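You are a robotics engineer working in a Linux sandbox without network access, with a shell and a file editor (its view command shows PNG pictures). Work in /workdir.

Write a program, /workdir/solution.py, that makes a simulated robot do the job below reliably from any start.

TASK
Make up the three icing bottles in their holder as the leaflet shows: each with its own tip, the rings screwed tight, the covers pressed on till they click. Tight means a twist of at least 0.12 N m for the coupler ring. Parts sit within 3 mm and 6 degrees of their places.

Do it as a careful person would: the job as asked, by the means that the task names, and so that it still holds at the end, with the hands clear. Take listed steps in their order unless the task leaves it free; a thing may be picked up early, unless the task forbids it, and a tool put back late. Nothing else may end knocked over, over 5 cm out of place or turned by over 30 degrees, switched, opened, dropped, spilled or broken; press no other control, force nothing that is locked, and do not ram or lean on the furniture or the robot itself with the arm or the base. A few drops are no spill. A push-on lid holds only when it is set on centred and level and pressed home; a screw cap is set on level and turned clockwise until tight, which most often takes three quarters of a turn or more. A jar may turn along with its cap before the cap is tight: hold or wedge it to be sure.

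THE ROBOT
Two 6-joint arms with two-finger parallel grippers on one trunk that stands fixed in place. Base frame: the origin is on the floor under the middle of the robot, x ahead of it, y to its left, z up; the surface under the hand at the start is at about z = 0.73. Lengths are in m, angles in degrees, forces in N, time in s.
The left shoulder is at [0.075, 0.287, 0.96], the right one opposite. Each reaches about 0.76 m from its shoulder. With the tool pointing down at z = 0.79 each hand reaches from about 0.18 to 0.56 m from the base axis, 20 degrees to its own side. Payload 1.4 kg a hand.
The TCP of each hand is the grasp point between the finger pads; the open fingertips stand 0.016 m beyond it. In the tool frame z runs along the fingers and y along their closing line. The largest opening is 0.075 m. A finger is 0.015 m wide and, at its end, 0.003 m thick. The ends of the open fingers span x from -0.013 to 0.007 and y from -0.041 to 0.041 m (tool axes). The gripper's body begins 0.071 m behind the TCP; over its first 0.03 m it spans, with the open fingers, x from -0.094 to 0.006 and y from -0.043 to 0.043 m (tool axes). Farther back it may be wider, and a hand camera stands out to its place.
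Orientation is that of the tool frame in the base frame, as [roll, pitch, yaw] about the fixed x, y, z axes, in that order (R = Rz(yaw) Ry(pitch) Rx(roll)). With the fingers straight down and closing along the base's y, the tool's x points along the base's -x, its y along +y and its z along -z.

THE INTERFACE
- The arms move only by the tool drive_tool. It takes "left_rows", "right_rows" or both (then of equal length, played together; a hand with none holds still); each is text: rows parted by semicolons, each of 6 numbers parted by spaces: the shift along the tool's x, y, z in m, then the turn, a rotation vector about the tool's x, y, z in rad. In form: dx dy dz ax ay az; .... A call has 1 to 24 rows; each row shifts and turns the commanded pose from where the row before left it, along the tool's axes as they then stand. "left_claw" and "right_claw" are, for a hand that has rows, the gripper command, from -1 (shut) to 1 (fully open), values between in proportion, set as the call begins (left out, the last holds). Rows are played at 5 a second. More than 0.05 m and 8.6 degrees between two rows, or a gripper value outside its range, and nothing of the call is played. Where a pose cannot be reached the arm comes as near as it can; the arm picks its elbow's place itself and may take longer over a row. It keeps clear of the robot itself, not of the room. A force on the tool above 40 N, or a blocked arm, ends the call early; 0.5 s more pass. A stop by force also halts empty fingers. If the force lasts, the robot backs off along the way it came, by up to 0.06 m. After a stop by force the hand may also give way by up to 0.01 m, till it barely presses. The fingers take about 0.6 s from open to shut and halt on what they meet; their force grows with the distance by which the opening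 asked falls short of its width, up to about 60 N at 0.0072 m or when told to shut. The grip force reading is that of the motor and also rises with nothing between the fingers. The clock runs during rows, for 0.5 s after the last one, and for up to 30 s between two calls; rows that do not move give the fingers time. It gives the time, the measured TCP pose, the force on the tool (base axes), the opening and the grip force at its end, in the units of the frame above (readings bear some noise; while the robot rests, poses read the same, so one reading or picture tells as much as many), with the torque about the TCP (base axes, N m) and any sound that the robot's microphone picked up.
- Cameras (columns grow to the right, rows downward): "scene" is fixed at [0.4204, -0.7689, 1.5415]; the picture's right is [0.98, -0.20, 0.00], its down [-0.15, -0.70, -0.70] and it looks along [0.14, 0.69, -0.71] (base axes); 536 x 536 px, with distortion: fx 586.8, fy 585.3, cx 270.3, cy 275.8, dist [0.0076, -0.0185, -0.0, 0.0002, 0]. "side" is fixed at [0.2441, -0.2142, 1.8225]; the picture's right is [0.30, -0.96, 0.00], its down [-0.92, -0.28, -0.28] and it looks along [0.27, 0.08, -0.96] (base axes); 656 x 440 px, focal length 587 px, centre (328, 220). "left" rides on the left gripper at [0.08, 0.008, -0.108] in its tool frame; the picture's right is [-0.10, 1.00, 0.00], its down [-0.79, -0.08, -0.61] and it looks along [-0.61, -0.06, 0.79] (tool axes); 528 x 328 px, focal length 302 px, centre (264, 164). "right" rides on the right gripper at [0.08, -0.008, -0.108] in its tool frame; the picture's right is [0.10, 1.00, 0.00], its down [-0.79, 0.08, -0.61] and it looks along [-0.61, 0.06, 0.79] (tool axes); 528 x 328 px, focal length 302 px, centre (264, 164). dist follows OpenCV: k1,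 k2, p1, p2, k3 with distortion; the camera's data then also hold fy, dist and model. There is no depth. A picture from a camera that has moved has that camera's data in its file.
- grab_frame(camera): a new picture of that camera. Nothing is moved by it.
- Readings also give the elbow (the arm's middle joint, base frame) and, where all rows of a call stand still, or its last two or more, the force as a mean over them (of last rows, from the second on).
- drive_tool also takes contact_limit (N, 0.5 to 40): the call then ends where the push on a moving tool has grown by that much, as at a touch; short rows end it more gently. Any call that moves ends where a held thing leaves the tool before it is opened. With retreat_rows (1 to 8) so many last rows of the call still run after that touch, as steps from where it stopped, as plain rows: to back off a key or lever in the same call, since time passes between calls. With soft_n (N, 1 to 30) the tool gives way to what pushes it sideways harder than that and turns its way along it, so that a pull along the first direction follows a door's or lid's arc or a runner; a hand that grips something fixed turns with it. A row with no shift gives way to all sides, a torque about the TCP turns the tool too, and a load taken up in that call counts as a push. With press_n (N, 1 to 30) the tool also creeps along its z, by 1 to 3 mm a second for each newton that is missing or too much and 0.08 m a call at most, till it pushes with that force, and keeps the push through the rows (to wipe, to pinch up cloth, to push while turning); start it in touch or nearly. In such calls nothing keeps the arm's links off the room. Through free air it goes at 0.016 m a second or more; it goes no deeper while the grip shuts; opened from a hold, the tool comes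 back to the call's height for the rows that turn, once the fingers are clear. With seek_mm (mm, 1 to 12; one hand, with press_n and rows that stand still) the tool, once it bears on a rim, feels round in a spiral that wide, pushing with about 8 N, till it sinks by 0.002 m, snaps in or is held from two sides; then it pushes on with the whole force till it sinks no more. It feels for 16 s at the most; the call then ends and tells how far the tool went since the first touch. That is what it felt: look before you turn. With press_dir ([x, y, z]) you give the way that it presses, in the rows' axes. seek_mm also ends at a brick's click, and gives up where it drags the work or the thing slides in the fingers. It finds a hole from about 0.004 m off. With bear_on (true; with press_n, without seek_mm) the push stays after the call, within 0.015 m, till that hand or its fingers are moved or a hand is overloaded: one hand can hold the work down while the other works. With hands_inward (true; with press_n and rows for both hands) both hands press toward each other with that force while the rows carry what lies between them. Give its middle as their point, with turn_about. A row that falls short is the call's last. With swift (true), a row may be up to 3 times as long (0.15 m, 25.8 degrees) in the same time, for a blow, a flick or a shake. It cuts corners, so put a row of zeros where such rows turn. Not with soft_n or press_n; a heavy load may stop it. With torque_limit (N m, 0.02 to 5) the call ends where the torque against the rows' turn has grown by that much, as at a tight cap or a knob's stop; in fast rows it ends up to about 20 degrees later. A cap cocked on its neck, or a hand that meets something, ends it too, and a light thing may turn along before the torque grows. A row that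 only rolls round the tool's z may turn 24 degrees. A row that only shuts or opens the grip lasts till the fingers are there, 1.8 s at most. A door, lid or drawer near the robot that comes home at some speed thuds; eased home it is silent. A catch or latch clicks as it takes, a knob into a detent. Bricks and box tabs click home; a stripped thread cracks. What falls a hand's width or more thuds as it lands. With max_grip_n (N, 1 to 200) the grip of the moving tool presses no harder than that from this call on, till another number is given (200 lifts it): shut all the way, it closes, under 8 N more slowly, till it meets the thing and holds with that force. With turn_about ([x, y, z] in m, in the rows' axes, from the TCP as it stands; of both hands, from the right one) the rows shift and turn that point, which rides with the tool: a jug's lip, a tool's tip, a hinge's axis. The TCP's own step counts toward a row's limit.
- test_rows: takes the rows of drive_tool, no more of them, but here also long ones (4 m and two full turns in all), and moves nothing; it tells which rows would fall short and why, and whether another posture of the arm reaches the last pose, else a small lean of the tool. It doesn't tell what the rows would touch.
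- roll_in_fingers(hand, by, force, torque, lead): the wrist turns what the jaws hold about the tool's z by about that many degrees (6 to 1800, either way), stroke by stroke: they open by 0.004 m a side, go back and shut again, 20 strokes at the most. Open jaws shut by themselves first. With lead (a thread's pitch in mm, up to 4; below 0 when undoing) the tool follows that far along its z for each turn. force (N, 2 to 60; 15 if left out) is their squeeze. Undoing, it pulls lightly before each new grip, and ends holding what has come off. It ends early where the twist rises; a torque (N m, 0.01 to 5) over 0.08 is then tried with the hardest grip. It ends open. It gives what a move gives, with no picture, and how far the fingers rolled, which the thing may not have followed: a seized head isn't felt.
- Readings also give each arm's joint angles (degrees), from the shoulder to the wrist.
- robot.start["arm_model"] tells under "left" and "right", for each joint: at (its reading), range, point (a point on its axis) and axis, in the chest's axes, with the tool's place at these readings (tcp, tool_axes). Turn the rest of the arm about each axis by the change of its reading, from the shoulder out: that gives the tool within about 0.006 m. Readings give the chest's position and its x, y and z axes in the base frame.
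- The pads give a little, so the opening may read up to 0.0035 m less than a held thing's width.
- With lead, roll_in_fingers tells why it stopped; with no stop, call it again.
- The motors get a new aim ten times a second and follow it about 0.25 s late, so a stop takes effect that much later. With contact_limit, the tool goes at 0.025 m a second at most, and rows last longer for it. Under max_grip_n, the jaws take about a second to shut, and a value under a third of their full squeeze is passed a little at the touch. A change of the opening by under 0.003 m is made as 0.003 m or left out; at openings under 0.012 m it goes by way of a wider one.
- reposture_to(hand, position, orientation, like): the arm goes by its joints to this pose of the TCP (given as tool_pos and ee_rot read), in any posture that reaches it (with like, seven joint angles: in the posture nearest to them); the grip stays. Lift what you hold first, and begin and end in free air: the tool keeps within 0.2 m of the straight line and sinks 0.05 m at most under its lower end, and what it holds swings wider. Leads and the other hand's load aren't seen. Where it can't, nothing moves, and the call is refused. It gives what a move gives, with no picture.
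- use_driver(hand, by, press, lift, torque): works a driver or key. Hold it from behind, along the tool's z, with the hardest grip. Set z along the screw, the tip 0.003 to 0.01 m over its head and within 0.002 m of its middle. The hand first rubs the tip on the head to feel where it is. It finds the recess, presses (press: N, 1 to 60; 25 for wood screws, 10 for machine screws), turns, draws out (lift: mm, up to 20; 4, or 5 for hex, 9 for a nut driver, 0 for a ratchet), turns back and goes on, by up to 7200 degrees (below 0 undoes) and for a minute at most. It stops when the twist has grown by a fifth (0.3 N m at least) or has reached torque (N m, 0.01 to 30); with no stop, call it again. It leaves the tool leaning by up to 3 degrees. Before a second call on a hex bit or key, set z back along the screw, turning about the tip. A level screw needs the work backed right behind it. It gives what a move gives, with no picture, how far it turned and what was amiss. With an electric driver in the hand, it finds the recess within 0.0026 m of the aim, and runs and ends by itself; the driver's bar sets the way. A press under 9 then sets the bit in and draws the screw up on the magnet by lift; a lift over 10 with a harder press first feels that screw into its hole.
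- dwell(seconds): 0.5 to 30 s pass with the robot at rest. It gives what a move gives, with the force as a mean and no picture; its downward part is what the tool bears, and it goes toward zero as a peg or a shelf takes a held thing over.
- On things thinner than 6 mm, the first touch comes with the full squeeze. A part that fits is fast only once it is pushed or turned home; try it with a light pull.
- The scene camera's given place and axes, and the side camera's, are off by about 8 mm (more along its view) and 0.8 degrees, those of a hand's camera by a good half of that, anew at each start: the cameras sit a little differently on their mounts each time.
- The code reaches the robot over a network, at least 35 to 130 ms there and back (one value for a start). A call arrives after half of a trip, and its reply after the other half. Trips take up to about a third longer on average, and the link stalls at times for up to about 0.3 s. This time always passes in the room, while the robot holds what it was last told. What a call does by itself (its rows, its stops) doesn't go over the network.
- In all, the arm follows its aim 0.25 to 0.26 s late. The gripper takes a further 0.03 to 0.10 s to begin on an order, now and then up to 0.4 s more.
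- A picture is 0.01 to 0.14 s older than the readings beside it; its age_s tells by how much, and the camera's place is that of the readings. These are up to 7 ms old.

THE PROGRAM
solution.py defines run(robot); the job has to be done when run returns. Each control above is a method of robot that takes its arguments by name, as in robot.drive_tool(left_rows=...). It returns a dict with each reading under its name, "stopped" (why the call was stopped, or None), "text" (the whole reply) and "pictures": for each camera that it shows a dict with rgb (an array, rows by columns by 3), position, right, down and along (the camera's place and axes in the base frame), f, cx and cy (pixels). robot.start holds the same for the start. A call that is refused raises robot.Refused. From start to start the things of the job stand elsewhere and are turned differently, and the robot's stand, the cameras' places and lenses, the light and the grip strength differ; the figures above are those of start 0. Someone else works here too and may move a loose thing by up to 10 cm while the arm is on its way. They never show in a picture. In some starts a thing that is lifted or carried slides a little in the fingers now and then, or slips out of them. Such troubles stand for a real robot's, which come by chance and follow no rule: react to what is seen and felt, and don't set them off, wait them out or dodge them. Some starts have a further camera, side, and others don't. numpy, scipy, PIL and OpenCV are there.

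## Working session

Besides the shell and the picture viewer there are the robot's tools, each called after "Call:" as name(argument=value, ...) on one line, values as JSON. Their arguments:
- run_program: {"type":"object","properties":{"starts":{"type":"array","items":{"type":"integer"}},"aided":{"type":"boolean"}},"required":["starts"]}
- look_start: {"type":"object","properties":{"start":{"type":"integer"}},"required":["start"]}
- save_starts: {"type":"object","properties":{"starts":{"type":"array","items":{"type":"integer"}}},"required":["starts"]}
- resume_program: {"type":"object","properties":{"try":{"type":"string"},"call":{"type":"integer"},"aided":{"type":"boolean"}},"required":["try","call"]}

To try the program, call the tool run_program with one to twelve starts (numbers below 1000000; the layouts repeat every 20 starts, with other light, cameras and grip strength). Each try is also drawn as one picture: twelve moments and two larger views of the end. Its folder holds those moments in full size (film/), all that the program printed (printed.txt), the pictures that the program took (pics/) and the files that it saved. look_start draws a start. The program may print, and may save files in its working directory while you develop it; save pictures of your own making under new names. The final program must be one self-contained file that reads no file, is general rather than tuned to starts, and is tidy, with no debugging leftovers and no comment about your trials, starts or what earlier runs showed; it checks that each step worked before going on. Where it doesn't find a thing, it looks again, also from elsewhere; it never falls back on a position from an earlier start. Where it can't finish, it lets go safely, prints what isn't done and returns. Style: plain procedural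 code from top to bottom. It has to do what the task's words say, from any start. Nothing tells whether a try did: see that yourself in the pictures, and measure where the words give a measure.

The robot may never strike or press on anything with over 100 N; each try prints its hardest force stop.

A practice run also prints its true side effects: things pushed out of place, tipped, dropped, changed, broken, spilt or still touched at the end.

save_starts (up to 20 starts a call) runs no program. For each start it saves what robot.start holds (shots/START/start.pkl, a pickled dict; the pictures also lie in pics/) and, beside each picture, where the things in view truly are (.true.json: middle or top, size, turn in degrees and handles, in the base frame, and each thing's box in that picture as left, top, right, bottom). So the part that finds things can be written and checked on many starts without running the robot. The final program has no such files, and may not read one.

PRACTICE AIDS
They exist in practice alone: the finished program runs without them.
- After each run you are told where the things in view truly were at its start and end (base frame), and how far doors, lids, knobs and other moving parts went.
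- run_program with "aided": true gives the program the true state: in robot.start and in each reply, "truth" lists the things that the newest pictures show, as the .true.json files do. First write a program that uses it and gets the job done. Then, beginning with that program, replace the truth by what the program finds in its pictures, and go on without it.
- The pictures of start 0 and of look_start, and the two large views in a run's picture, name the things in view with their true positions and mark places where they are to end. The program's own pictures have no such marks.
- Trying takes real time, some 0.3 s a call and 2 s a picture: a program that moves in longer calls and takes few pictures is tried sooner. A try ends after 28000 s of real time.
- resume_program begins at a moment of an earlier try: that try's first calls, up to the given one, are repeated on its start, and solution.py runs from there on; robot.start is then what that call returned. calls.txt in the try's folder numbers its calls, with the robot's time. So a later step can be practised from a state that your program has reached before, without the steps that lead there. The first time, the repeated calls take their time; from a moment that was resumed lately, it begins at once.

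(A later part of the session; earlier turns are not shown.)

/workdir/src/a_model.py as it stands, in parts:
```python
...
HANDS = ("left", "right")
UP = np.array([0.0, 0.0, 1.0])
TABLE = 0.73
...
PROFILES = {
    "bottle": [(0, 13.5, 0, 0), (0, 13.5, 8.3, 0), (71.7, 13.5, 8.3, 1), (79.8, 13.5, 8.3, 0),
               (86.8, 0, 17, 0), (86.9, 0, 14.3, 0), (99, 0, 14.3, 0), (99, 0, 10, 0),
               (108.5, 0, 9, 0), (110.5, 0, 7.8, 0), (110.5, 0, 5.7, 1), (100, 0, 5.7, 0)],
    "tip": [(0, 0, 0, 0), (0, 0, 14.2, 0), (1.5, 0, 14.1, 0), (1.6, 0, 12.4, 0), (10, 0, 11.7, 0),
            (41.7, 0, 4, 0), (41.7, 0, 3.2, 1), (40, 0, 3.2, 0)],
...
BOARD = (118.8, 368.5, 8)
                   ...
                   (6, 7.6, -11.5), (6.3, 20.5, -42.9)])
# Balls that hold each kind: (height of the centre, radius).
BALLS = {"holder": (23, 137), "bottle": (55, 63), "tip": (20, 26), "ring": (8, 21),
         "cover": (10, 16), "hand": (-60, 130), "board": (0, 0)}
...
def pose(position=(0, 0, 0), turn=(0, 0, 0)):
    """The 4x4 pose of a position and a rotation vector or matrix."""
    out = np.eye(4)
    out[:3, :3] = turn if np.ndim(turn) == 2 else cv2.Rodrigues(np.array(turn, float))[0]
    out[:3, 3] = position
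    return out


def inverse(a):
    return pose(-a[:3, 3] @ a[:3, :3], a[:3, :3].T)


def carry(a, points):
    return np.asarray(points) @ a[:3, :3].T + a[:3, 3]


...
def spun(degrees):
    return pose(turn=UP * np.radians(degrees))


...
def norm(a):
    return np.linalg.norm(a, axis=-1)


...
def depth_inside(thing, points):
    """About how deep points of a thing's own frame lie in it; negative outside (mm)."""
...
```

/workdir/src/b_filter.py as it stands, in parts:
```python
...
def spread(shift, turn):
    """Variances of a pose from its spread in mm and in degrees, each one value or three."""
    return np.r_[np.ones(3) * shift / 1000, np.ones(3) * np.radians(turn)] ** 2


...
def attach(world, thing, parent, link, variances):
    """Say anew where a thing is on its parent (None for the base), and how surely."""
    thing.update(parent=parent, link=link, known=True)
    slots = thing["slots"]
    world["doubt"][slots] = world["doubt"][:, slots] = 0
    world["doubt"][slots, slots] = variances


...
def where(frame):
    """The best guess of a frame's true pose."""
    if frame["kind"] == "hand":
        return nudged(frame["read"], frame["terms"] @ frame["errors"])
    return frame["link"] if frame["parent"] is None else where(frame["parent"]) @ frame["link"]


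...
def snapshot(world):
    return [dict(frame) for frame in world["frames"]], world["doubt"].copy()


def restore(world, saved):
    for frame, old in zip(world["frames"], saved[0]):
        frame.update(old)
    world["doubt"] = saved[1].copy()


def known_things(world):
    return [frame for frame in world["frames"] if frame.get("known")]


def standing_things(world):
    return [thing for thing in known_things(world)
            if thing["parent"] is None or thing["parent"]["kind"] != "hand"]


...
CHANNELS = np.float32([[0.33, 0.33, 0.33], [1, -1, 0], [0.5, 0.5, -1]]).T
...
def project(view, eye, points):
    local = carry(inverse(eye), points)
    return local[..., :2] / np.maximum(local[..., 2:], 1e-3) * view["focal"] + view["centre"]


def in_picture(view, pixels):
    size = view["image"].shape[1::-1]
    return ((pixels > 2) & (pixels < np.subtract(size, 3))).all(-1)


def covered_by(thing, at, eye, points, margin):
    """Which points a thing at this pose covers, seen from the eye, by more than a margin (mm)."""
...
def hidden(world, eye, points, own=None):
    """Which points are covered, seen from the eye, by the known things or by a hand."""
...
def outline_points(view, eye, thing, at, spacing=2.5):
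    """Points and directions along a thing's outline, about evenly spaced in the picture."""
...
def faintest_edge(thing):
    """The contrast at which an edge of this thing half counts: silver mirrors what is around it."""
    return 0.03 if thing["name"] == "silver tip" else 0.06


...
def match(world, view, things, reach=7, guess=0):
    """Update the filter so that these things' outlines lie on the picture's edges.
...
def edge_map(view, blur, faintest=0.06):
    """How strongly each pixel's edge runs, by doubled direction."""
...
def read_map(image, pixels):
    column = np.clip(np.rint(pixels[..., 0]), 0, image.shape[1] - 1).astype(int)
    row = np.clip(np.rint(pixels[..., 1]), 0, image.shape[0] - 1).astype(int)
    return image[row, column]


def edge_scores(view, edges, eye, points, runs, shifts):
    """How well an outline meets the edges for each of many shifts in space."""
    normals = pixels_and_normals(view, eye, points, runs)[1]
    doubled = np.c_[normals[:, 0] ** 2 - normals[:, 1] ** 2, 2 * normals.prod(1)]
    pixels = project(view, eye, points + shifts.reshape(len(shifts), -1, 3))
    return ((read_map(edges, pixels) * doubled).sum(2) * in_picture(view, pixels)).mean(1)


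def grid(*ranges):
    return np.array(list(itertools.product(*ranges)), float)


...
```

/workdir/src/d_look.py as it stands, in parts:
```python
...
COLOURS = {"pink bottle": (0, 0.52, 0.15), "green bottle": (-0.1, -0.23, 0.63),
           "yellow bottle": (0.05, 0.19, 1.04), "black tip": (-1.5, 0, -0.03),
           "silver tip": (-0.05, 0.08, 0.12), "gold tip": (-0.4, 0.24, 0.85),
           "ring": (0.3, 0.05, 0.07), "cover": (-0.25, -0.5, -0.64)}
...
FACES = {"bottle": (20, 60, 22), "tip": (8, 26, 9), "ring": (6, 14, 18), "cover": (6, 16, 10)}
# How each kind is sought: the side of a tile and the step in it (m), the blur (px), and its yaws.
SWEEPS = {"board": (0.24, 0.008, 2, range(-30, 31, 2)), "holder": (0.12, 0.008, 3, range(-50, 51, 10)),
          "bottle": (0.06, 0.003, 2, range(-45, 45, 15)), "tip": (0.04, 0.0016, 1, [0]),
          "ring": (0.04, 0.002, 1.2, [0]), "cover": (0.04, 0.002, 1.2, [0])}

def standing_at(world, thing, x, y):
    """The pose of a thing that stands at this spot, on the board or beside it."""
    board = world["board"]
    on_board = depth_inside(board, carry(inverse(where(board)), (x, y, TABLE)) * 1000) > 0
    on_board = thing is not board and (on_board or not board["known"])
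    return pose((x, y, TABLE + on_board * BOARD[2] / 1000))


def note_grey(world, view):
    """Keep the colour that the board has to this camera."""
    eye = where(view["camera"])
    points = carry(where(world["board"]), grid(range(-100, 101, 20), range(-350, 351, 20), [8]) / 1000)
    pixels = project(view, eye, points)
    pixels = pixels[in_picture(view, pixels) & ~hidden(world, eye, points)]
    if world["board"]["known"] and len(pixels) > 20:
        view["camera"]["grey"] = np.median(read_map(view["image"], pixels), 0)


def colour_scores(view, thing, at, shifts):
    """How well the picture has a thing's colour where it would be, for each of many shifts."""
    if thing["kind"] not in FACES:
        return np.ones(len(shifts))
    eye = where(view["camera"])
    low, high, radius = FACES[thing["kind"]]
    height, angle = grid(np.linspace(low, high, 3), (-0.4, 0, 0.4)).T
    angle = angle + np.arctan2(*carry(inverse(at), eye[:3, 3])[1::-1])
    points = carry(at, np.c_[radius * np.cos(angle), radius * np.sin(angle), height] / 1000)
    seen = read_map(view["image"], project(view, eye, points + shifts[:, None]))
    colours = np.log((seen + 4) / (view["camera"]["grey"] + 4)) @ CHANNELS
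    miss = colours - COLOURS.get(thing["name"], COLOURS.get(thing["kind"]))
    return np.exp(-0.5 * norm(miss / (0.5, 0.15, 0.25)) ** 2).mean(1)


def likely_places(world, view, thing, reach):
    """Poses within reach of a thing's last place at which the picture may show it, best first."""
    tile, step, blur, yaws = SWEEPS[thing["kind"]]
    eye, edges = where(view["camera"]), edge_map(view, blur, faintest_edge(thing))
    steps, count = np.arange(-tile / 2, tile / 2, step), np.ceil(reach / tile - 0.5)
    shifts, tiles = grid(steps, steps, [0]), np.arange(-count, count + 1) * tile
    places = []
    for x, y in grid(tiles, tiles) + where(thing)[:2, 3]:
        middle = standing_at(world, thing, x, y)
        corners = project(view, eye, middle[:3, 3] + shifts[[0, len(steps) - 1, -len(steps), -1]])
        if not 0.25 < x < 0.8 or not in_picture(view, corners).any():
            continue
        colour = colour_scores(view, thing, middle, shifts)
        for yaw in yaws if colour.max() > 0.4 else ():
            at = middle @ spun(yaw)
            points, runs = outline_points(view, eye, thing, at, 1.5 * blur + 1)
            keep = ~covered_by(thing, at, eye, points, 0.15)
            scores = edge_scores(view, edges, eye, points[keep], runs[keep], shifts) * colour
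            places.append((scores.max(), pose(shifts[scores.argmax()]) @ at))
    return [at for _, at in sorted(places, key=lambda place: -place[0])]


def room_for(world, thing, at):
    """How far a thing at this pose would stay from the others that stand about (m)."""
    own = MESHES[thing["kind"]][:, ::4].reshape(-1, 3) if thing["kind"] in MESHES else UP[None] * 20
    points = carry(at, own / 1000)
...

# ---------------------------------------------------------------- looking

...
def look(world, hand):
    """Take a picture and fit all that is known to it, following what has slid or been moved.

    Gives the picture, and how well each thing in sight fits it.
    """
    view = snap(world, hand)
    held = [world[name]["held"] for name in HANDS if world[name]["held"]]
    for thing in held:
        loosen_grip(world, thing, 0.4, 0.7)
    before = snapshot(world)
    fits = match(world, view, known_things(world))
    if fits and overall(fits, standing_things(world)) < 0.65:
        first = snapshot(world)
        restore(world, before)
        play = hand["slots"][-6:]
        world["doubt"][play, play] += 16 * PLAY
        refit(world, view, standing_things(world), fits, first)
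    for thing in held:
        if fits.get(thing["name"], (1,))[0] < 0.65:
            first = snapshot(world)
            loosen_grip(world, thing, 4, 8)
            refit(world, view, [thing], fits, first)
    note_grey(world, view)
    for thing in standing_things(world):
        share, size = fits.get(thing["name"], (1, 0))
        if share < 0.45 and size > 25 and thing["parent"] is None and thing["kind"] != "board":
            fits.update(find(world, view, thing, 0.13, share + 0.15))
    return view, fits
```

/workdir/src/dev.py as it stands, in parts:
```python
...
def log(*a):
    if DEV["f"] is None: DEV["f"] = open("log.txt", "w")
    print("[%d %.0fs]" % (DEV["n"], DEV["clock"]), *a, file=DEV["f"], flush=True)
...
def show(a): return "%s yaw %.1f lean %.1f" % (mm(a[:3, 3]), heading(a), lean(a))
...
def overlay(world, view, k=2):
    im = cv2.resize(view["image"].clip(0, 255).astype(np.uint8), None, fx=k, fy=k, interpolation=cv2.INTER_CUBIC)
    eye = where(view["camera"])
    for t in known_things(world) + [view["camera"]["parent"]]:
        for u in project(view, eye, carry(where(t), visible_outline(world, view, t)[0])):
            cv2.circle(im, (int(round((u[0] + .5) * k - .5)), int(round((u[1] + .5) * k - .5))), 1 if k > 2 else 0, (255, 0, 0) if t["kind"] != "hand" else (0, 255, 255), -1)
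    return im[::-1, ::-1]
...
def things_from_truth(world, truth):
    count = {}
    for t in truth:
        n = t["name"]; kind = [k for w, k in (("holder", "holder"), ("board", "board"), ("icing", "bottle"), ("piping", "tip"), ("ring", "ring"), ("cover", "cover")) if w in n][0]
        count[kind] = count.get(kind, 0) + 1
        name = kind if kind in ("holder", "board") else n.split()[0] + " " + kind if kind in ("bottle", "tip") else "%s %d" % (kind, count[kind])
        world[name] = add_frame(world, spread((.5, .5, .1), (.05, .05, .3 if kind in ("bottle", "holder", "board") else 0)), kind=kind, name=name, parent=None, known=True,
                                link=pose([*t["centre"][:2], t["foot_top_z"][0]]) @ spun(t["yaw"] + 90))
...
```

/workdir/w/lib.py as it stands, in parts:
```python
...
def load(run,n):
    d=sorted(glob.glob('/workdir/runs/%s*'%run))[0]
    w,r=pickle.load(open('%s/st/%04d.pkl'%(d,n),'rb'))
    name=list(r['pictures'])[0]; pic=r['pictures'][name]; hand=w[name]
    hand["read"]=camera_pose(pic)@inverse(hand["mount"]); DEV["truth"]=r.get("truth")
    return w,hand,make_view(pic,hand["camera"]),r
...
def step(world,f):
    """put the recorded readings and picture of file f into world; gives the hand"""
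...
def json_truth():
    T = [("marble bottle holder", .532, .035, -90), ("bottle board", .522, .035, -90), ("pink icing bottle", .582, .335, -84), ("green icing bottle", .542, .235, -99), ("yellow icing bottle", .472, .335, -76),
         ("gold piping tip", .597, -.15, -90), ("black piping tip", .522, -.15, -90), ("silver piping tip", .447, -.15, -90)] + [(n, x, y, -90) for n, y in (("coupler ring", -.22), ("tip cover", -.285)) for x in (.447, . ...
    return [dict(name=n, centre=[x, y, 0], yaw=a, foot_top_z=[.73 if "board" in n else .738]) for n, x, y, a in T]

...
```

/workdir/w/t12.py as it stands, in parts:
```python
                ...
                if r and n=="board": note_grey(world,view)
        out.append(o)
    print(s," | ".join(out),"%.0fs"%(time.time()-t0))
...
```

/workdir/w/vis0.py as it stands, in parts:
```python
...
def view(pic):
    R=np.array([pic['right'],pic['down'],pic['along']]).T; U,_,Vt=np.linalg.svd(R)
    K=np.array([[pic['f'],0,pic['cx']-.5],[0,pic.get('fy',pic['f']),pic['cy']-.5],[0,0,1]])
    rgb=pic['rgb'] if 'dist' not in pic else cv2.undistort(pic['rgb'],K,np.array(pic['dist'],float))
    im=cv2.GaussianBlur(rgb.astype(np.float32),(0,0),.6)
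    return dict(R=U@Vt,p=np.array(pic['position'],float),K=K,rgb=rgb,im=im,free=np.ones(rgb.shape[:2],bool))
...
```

```bash
cd /workdir; export OMP_NUM_THREADS=1 OPENBLAS_NUM_THREADS=1; cat > w/t13.py <<'E'
exec(open('/workdir/w/t12.py').read().replace('        out.append(o)','        out.append(o); print(f[-8:],show(where(world["cover 3"])),fits.get("cover 3")); cv2.imwrite("/workdir/w/v%s.png"%f[-8:-4],overlay(world,view,2)[:,:,::-1].copy())'))
E
python3 w/t13.py 012345 18 | cut -c1-150; (python3 w/t12.py 531042 2 6 7 9 > w/o1.txt 2>&1 &  python3 w/t12.py 142305 11 12 17 18 > w/o2.txt 2>&1; wait); cat w/o1.txt w/o2.txt
```

```text
0014.pkl [ 624.9 -293.2  730. ] yaw -0.0 lean 0.0 None
0016.pkl [ 620.4 -292.7  730. ] yaw -0.0 lean 0.0 None
0018.pkl [ 619. -293.  730.] yaw -0.0 lean 0.0 None
0021.pkl [ 620.6 -293.6  730. ] yaw 0.0 lean 0.0 (np.float64(0.18453493013756142), 22)
0023.pkl [ 617.2 -294.5  730. ] yaw 0.0 lean 0.0 (np.float64(0.05923670657962802), 21)
0025.pkl [ 615.8 -295.1  730. ] yaw 0.0 lean 0.0 (np.float64(0.14758956678835758), 13)
18 0.00 ho:65 bo:61 r1:69 r2:68 r3:67 c1:86 c2:85 c3:83 bt:81 gb:67 st:57 pb:61 | 0.62 yb:72 | 0.64 gt:59 | 0.83 | 0.81 | 0.83 12s
    [537.5  38.5 738. ] yaw 0.1 lean 0.0 ho 0.0, bo 1.8, r1 0.6, r2 0.6, r3 0.6, c1 0.8, c2 0.6, c3 18.8, yb 1.9, bt 0.2, gb 0.9, st 0.7, pb 1.6, gt 0
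2 0.00 ho:78 | 0.80 bo:78 r1:90 r2:91 r3:91 c1:91 c2:91 c3:90 bt:83 gb:76 st:73 pb:64 gt:78 | 0.69 yb:81 | 0.74 | 0.82 | 0.73 11s
    [533.   33.5 738. ] yaw -0.3 lean 0.0 ho 0.0, bo 0.9, r1 0.1, r2 0.1, r3 0.1, c1 0.2, c2 0.3, c3 0.1, yb 0.5, bt 0.2, gb 0.5, st 0.2, pb 0.8, gt 0.5
6 0.00 ho:74 | 0.77 bo:75 r1:92 r2:93 r3:93 c1:90 c2:89 bt:84 gb:84 st:67 pb:59 gt:84 | 0.78 yb:87 | 0.83 c3:92 | 0.78 | 0.80 11s
    [530.9  34.1 738. ] yaw -0.4 lean 0.0 ho 0.0, bo 1.7, r1 0.8, r2 0.8, r3 0.8, c1 0.9, c2 0.9, c3 0.9, yb 1.2, bt 0.7, gb 0.9, st 371.2, pb 0.8, gt 0.7
7 0.00 ho:79 bo:79 r1:94 r2:94 r3:94 c1:92 c2:91 c3:90 bt:83 st:68 gt:85 | 0.83 gb:83 pb:63 | 0.74 yb:87 | 0.79 | 0.85 | 0.77 11s
    [536.6  31.8 738. ] yaw -1.3 lean 0.0 ho 0.0, bo 3.5, r1 1.0, r2 1.0, r3 1.0, c1 1.4, c2 1.3, c3 1.4, yb 1.3, bt 0.4, gb 1.2, st 0.5, pb 1.3, gt 0.3
9 0.00 ho:82 | 0.83 bo:80 r1:92 r2:92 r3:92 c1:94 c2:93 bt:86 gb:79 st:79 pb:67 gt:81 | 0.80 yb:90 | 0.84 c3:93 | 0.85 | 0.81 10s
    [531.4  33.1 738. ] yaw -0.2 lean 0.0 ho 0.0, bo 0.9, r1 0.1, r2 0.1, r3 0.1, c1 0.5, c2 0.3, c3 0.1, yb 0.3, bt 0.2, gb 0.4, st 0.2, pb 0.9, gt 0.4
11 0.00 ho:73 bo:66 r1:54 r2:55 r3:55 yb:84 gb:76 st:49 pb:59 | 0.78 c1:89 c2:88 c3:88 | 0.71 bt:83 gt:75 | 0.79 | 0.75 | 0.76 10s
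    [533.8  34.  738. ] yaw -0.7 lean 0.0 ho 0.0, bo 1.0, r1 581.4, r2 581.4, r3 581.4, c1 1.0, c2 1.2, c3 1.2, yb 0.7, bt 0.6, gb 0.4, st 290.9, pb 1.3, gt 1.1
12 0.00 ho:83 bo:75 r1:61 r2:56 r3:56 yb:89 gb:80 pb:67 | 0.73 c1:88 c2:87 c3:86 bt:83 st:61 | 0.80 gt:78 | 0.77 | 0.82 | 0.73 10s
    [535.3  32.7 738. ] yaw -0.5 lean 0.0 ho 0.0, bo 1.6, r1 585.3, r2 584.5, r3 584.5, c1 1.2, c2 1.2, c3 1.3, yb 0.0, bt 0.8, gb 0.1, st 0.6, pb 0.4, gt 0.9
17 0.00 ho:75 bo:70 r1:56 yb:85 gb:74 pb:60 | 0.76 r2:93 r3:93 c1:90 c2:89 c3:87 bt:84 st:59 | 0.72 gt:68 | 0.80 | 0.76 | 0.81 11s
    [533.7  33.4 738. ] yaw -0.1 lean 0.0 ho 0.0, bo 1.6, r1 580.9, r2 1.1, r3 1.1, c1 1.5, c2 1.5, c3 1.5, yb 0.2, bt 0.8, gb 0.3, st 0.6, pb 0.6, gt 1.3
18 0.00 ho:65 bo:58 r1:47 r2:45 r3:47 yb:77 gb:69 st:48 pb:54 | 0.77 c1:91 c2:91 c3:89 bt:83 | 0.62 gt:62 | 0.83 | 0.64 | 0.81 10s
    [539.1  35.5 738. ] yaw -0.3 lean 0.0 ho 0.0, bo 2.0, r1 587.4, r2 586.9, r3 589.5, c1 0.4, c2 0.4, c3 0.7, yb 1.4, bt 0.4, gb 0.4, st 330.0, pb 1.4, gt 0.3
```

```bash
cd /workdir; export OMP_NUM_THREADS=1 OPENBLAS_NUM_THREADS=1; cat > w/t14.py <<'E'
exec(open('/workdir/w/lib.py').read())
np.set_printoptions(precision=2)
res={}
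for s in map(int,sys.argv[1:]):
    fs=sorted(glob.glob('/workdir/runs/018_start%d/st/*.pkl'%s)); world=pickle.load(open(fs[0],'rb'))[0]; things_from_truth(world,json_truth())
    for h in HANDS: world[h]["camera"]["grey"]=np.full(3,85.)
    o=[]
    for f in fs:
        hand=step(world,f); view,fits=look(world,hand); eye=where(hand["camera"])
        for t in known_things(world):
            if t["kind"] not in ("tip","ring","bottle") or t["name"] not in fits: continue
            P=carry(where(t),[UP*PROFILES[t["kind"]][-2][0]/1000]); u=project(view,eye,P)
            t["known"]=False; hid=hidden(world,eye,P); t["known"]=True
            if hid.any() or not in_picture(view,u).all(): continue
            c=np.log((read_map(view["image"],u).mean()+4)/(hand["camera"]["grey"].mean()+4)); res.setdefault(t["name"] if t["kind"]!="ring" else "ring",[]).append(c)
            if t["name"]=="silver tip": o.append((c,fits[t["name"]][0],norm(P[0]-eye[:3,3])))
    print(s," ".join("%.2f/%.2f/%.2f"%x for x in o))
for n,c in res.items(): print(n,len(c),np.percentile(c,(0,10,50,90,100)))
E
(python3 w/t14.py 2 6 7 9 > w/o1.txt 2>&1 &  python3 w/t14.py 11 12 17 18 > w/o2.txt 2>&1; wait); cat w/o1.txt w/o2.txt
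```

```text
2 -1.02/0.63/0.44 -1.25/0.74/0.34 -1.41/0.69/0.32 -1.24/0.66/0.26
6 -1.52/0.74/0.45 -1.18/0.64/0.34 -1.47/0.71/0.33 -1.25/0.66/0.26
7 -1.40/0.69/0.44 -1.18/0.67/0.34 -1.38/0.74/0.32 -1.14/0.68/0.26
9 -1.51/0.82/0.45 -1.35/0.80/0.35 -1.47/0.73/0.33 -1.42/0.73/0.27
green bottle 11 [-0.29 -0.23 -0.03  0.04  0.05]
black tip 16 [-2.05 -0.94 -0.34  0.07  0.38]
silver tip 16 [-1.52 -1.49 -1.36 -1.16 -1.02]
ring 51 [-1.05 -0.73 -0.22 -0.06  0.01]
pink bottle 11 [-0.69 -0.22 -0.07  0.12  0.23]
yellow bottle 8 [-0.28 -0.26 -0.07  0.05  0.08]
gold tip 16 [-0.44 -0.3  -0.07  0.35  0.42]
11 -1.04/0.58/0.44 -1.28/0.71/0.34 -1.29/0.66/0.33 -1.18/0.61/0.26
12 -1.69/0.73/0.45 -1.30/0.70/0.36 -1.52/0.59/0.34 -1.31/0.61/0.28
17 -1.18/0.68/0.45 -1.27/0.75/0.35 -1.53/0.57/0.33 -1.36/0.57/0.27
18 -0.75/0.55/0.44 -1.28/0.73/0.35 -1.30/0.76/0.33 -1.14/0.75/0.27
pink bottle 13 [-0.33 -0.17 -0.01  0.21  0.31]
green bottle 13 [-0.42 -0.25 -0.03  0.14  0.23]
gold tip 11 [-0.63 -0.62  0.11  0.2   0.22]
black tip 16 [-1.75 -1.03 -0.16  0.03  0.3 ]
silver tip 16 [-1.69 -1.52 -1.29 -1.09 -0.75]
ring 49 [-0.82 -0.61 -0.18 -0.04  0.05]
yellow bottle 8 [-0.29 -0.18 -0.01  0.11  0.2 ]
```

```bash
cd /workdir; python3 - <<'E'
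s=open('src/d_look.py').read()
a=s.index('def standing_at('); b=s.index('def note_grey(')
s=s[:a]+'''def surface(world, points):
    """The height of the board, or of the table beside it, under these points."""
    board = world["board"]
    local = np.abs(carry(inverse(where(board)), points)[..., :2]) * 1000
    return TABLE + BOARD[2] / 1000 * ((local < BOARD[:2]).all(-1) | (not board["known"]))


'''+s[b:]
s=s.replace('''# How each kind is sought''','''# How bright the hole in a thing's top looks at the most.
HOLES = {"silver tip": -0.5, "ring": 0.2}
# How each kind is sought''')
a=s.index('def colour_scores('); b=s.index('# ---------------------------------------------------------------- looking')
s=s[:a]+'''def colour_scores(view, thing, at, shifts):
    """How well the picture has a thing's colours where it would be, for each of many shifts."""
    kind = thing["kind"]
    if kind not in FACES:
        return np.ones(len(shifts))
    eye, name = where(view["camera"]), thing["name"] if thing["name"] in COLOURS else kind
    low, high, radius = FACES[kind]
    height, angle = grid(np.linspace(low, high, 3), (-0.4, 0, 0.4)).T
    angle = angle + np.arctan2(*carry(inverse(at), eye[:3, 3])[1::-1])
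    face = np.c_[radius * np.cos(angle), radius * np.sin(angle), height]
    points = carry(at, np.r_[face, [UP * PROFILES[kind][-2][0]]] / 1000)
    seen = read_map(view["image"], project(view, eye, points + shifts[:, None]))
    colours = np.log((seen + 4) / (view["camera"]["grey"] + 4)) @ CHANNELS
    miss = norm((colours[:, :-1] - COLOURS[name]) / (0.5, 0.15, 0.25))
    return np.exp(-0.5 * miss ** 2).mean(1) * (colours[:, -1, 0] < HOLES.get(name, np.inf))


def likely_places(world, view, thing, reach):
    """Poses within reach of a thing's last place at which the picture may show it, best first."""
    tile, step, blur, yaws = SWEEPS[thing["kind"]]
    eye, edges = where(view["camera"]), edge_map(view, blur, faintest_edge(thing))
    steps, count = np.arange(-tile / 2, tile / 2, step), np.ceil(reach / tile - 0.5)
    shifts, tiles = grid(steps, steps, [0]), np.arange(-count, count + 1) * tile
    places = []
    for x, y in grid(tiles, tiles) + where(thing)[:2, 3]:
        spots = shifts + (x, y, TABLE)
        if not 0.25 < x < 0.75 or not in_picture(view, project(view, eye, spots)).any():
            continue
        if thing["kind"] != "board":
            shifts[:, 2] = surface(world, spots) - TABLE
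        colour = colour_scores(view, thing, pose((x, y, TABLE)), shifts)
        for yaw in yaws if colour.max() > 0.4 else ():
            at = pose((x, y, TABLE)) @ spun(yaw)
            points, runs = outline_points(view, eye, thing, at, 1.5 * blur + 1)
            keep = ~covered_by(thing, at, eye, points, 0.15)
            scores = edge_scores(view, edges, eye, points[keep], runs[keep], shifts) * colour
            places.append((scores.max(), pose(shifts[scores.argmax()]) @ at))
    return [at for _, at in sorted(places, key=lambda place: -place[0])]


def room_for(world, thing, at):
    """How far a thing that stood at this pose would stay from the others (m)."""
    gaps = [-depth_inside(other, carry(inverse(where(other)) @ at, UP * 0.008) * 1000)
            for other in standing_things(world)
            if other["parent"] is None and other is not thing and other["kind"] != "board"]
    return (min(gaps, default=1000) - RADII[thing["kind"]]) / 1000


def find(world, view, thing, reach, beat=0):
    """Seek a standing thing in a picture; it is entered if it fits well, and better than beat."""
    eye, first = where(view["camera"]), snapshot(world)
    middle = UP * BALLS[thing["kind"]][0] / 1000
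    thing["known"] = False
    places = (at for at in likely_places(world, view, thing, reach)
              if room_for(world, thing, at) > -0.004
              and not hidden(world, eye, carry(at, [middle])).any())
    best, found, chosen = max(0.5, beat), {}, first
    for at in list(itertools.islice(places, 4)):
        _, _, blur, yaws = SWEEPS[thing["kind"]]
        attach(world, thing, None, at, spread((40, 40, 0.1), (0.05, 0.05, 10 * (len(yaws) > 1))))
        fits = match(world, view, [thing], 2.5 * blur)
        share, size = fits.get(thing["name"], (0, 0))
        share *= min(1, 1.6 * colour_scores(view, thing, where(thing), np.zeros((1, 3)))[0])
        if thing["kind"] != "board":
            share -= 0.12 * (at[2, 3] == TABLE)
            share *= size > 0.5 * len(outline_points(view, eye, thing, at)[0])
        if share > best:
            best, found, chosen = share, fits, snapshot(world)
        restore(world, first)
    restore(world, chosen)
    return found


'''+s[b:]
s=s.replace('share < 0.45 and size > 25','share < 0.45 and size > 15')
open('src/d_look.py','w').write(s)
s=open('src/a_model.py').read()
s=s.replace('''# Balls that hold''','''RADII = {"board": -1000, "holder": 42, "bottle": 22, "tip": 13, "ring": 19, "cover": 10}
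# Balls that hold''')
open('src/a_model.py','w').write(s)
E
export OMP_NUM_THREADS=1 OPENBLAS_NUM_THREADS=1; (python3 w/t12.py 531042 2 6 7 9 > w/o1.txt 2>&1;python3 w/t12.py 012345 18 >> w/o1.txt 2>&1 &  python3 w/t12.py 142305 11 12 17 18 > w/o2.txt 2>&1; wait); cat w/o1.txt w/o2.txt
```

```text
2 0.00 ho:78 | 0.80 | 0.73 | 0.75 | 0.75 | 0.73 7s
    [533.4  34.4 738. ] yaw -0.2 lean 0.0 ho 0.0, board MISSING, ring 1 MISSING, ring 2 MISSING, ring 3 MISSING, cover 1 MISSING, cover 2 MISSING, cover 3 MISSING, yellow bottle MISSING, black tip MISSING, green bottle MISSING, silver tip MISSING, pink bottle MISSING, gold tip MISSING
6 0.00 ho:74 | 0.77 | 0.82 | 0.84 | 0.73 bo:77 r1:91 r2:86 r3:85 c1:89 c2:88 c3:88 st:74 | 0.79 yb:79 gb:78 gt:80 11s
    [527.   32.7 738. ] yaw -0.4 lean 0.0 ho 0.0, bo 1.8, r1 0.4, r2 0.6, r3 0.4, c1 0.7, c2 0.5, c3 0.9, yb 0.4, black tip MISSING, gb 0.2, st 0.6, pink bottle MISSING, gt 1.7
7 0.00 ho:79 | 0.80 | 0.80 | 0.80 | 0.79 | 0.80 7s
    [536.3  31.7 738. ] yaw -1.7 lean 0.0 ho 0.0, board MISSING, ring 1 MISSING, ring 2 MISSING, ring 3 MISSING, cover 1 MISSING, cover 2 MISSING, cover 3 MISSING, yellow bottle MISSING, black tip MISSING, green bottle MISSING, silver tip MISSING, pink bottle MISSING, gold tip MISSING
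9 0.00 ho:82 | 0.83 | 0.84 | 0.86 | 0.78 bo:85 r1:93 r2:92 r3:90 c1:93 c2:92 c3:91 bt:88 st:74 | 0.81 yb:81 pb:69 gt:83 10s
    [530.9  32.2 738. ] yaw -0.4 lean 0.0 ho 0.0, bo 1.4, r1 0.1, r2 0.1, r3 0.0, c1 0.2, c2 0.2, c3 0.1, yb 0.8, bt 0.2, green bottle MISSING, st 0.4, pb 1.1, gt 0.1
18 0.00 ho:65 | 0.65 | 0.64 | 0.81 | 0.77 | 0.80 7s
    [536.9  36.2 738. ] yaw -0.2 lean 0.0 ho 0.0, board MISSING, ring 1 MISSING, ring 2 MISSING, ring 3 MISSING, cover 1 MISSING, cover 2 MISSING, cover 3 MISSING, yellow bottle MISSING, black tip MISSING, green bottle MISSING, silver tip MISSING, pink bottle MISSING, gold tip MISSING
11 0.00 ho:73 | 0.76 bo:83 r1:92 r2:91 r3:89 c1:89 c2:89 c3:88 st:67 | 0.71 yb:73 bt:82 pb:60 | 0.80 gb:74 gt:80 | 0.75 | 0.82 10s
    [534.5  32.5 738. ] yaw -1.1 lean 0.0 ho 0.0, bo 1.9, r1 0.7, r2 0.7, r3 0.7, c1 0.9, c2 0.8, c3 0.9, yb 0.3, bt 0.4, gb 0.4, st 0.9, pb 0.4, gt 0.4
12 0.00 ho:83 | 0.71 bo:80 r1:89 r2:86 r3:82 c1:88 c2:87 c3:85 bt:85 st:60 | 0.79 yb:81 gt:80 | 0.79 gb:75 pb:62 | 0.83 | 0.78 9s
    [535.4  36.4 738. ] yaw -0.0 lean 0.0 ho 0.0, bo 1.5, r1 0.3, r2 0.4, r3 0.4, c1 0.4, c2 0.3, c3 0.5, yb 0.5, bt 0.4, gb 0.6, st 0.5, pb 0.5, gt 0.3
17 0.00 ho:75 | 0.74 | 0.75 | 0.80 | 0.77 | 0.78 7s
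    [533.5  36.2 738. ] yaw 0.4 lean 0.0 ho 0.0, board MISSING, ring 1 MISSING, ring 2 MISSING, ring 3 MISSING, cover 1 MISSING, cover 2 MISSING, cover 3 MISSING, yellow bottle MISSING, black tip MISSING, green bottle MISSING, silver tip MISSING, pink bottle MISSING, gold tip MISSING
18 0.00 ho:65 | 0.77 | 0.64 | 0.82 | 0.65 | 0.80 7s
    [538.2  36.2 738. ] yaw -0.3 lean 0.0 ho 0.0, board MISSING, ring 1 MISSING, ring 2 MISSING, ring 3 MISSING, cover 1 MISSING, cover 2 MISSING, cover 3 MISSING, yellow bottle MISSING, black tip MISSING, green bottle MISSING, silver tip MISSING, pink bottle MISSING, gold tip MISSING
```

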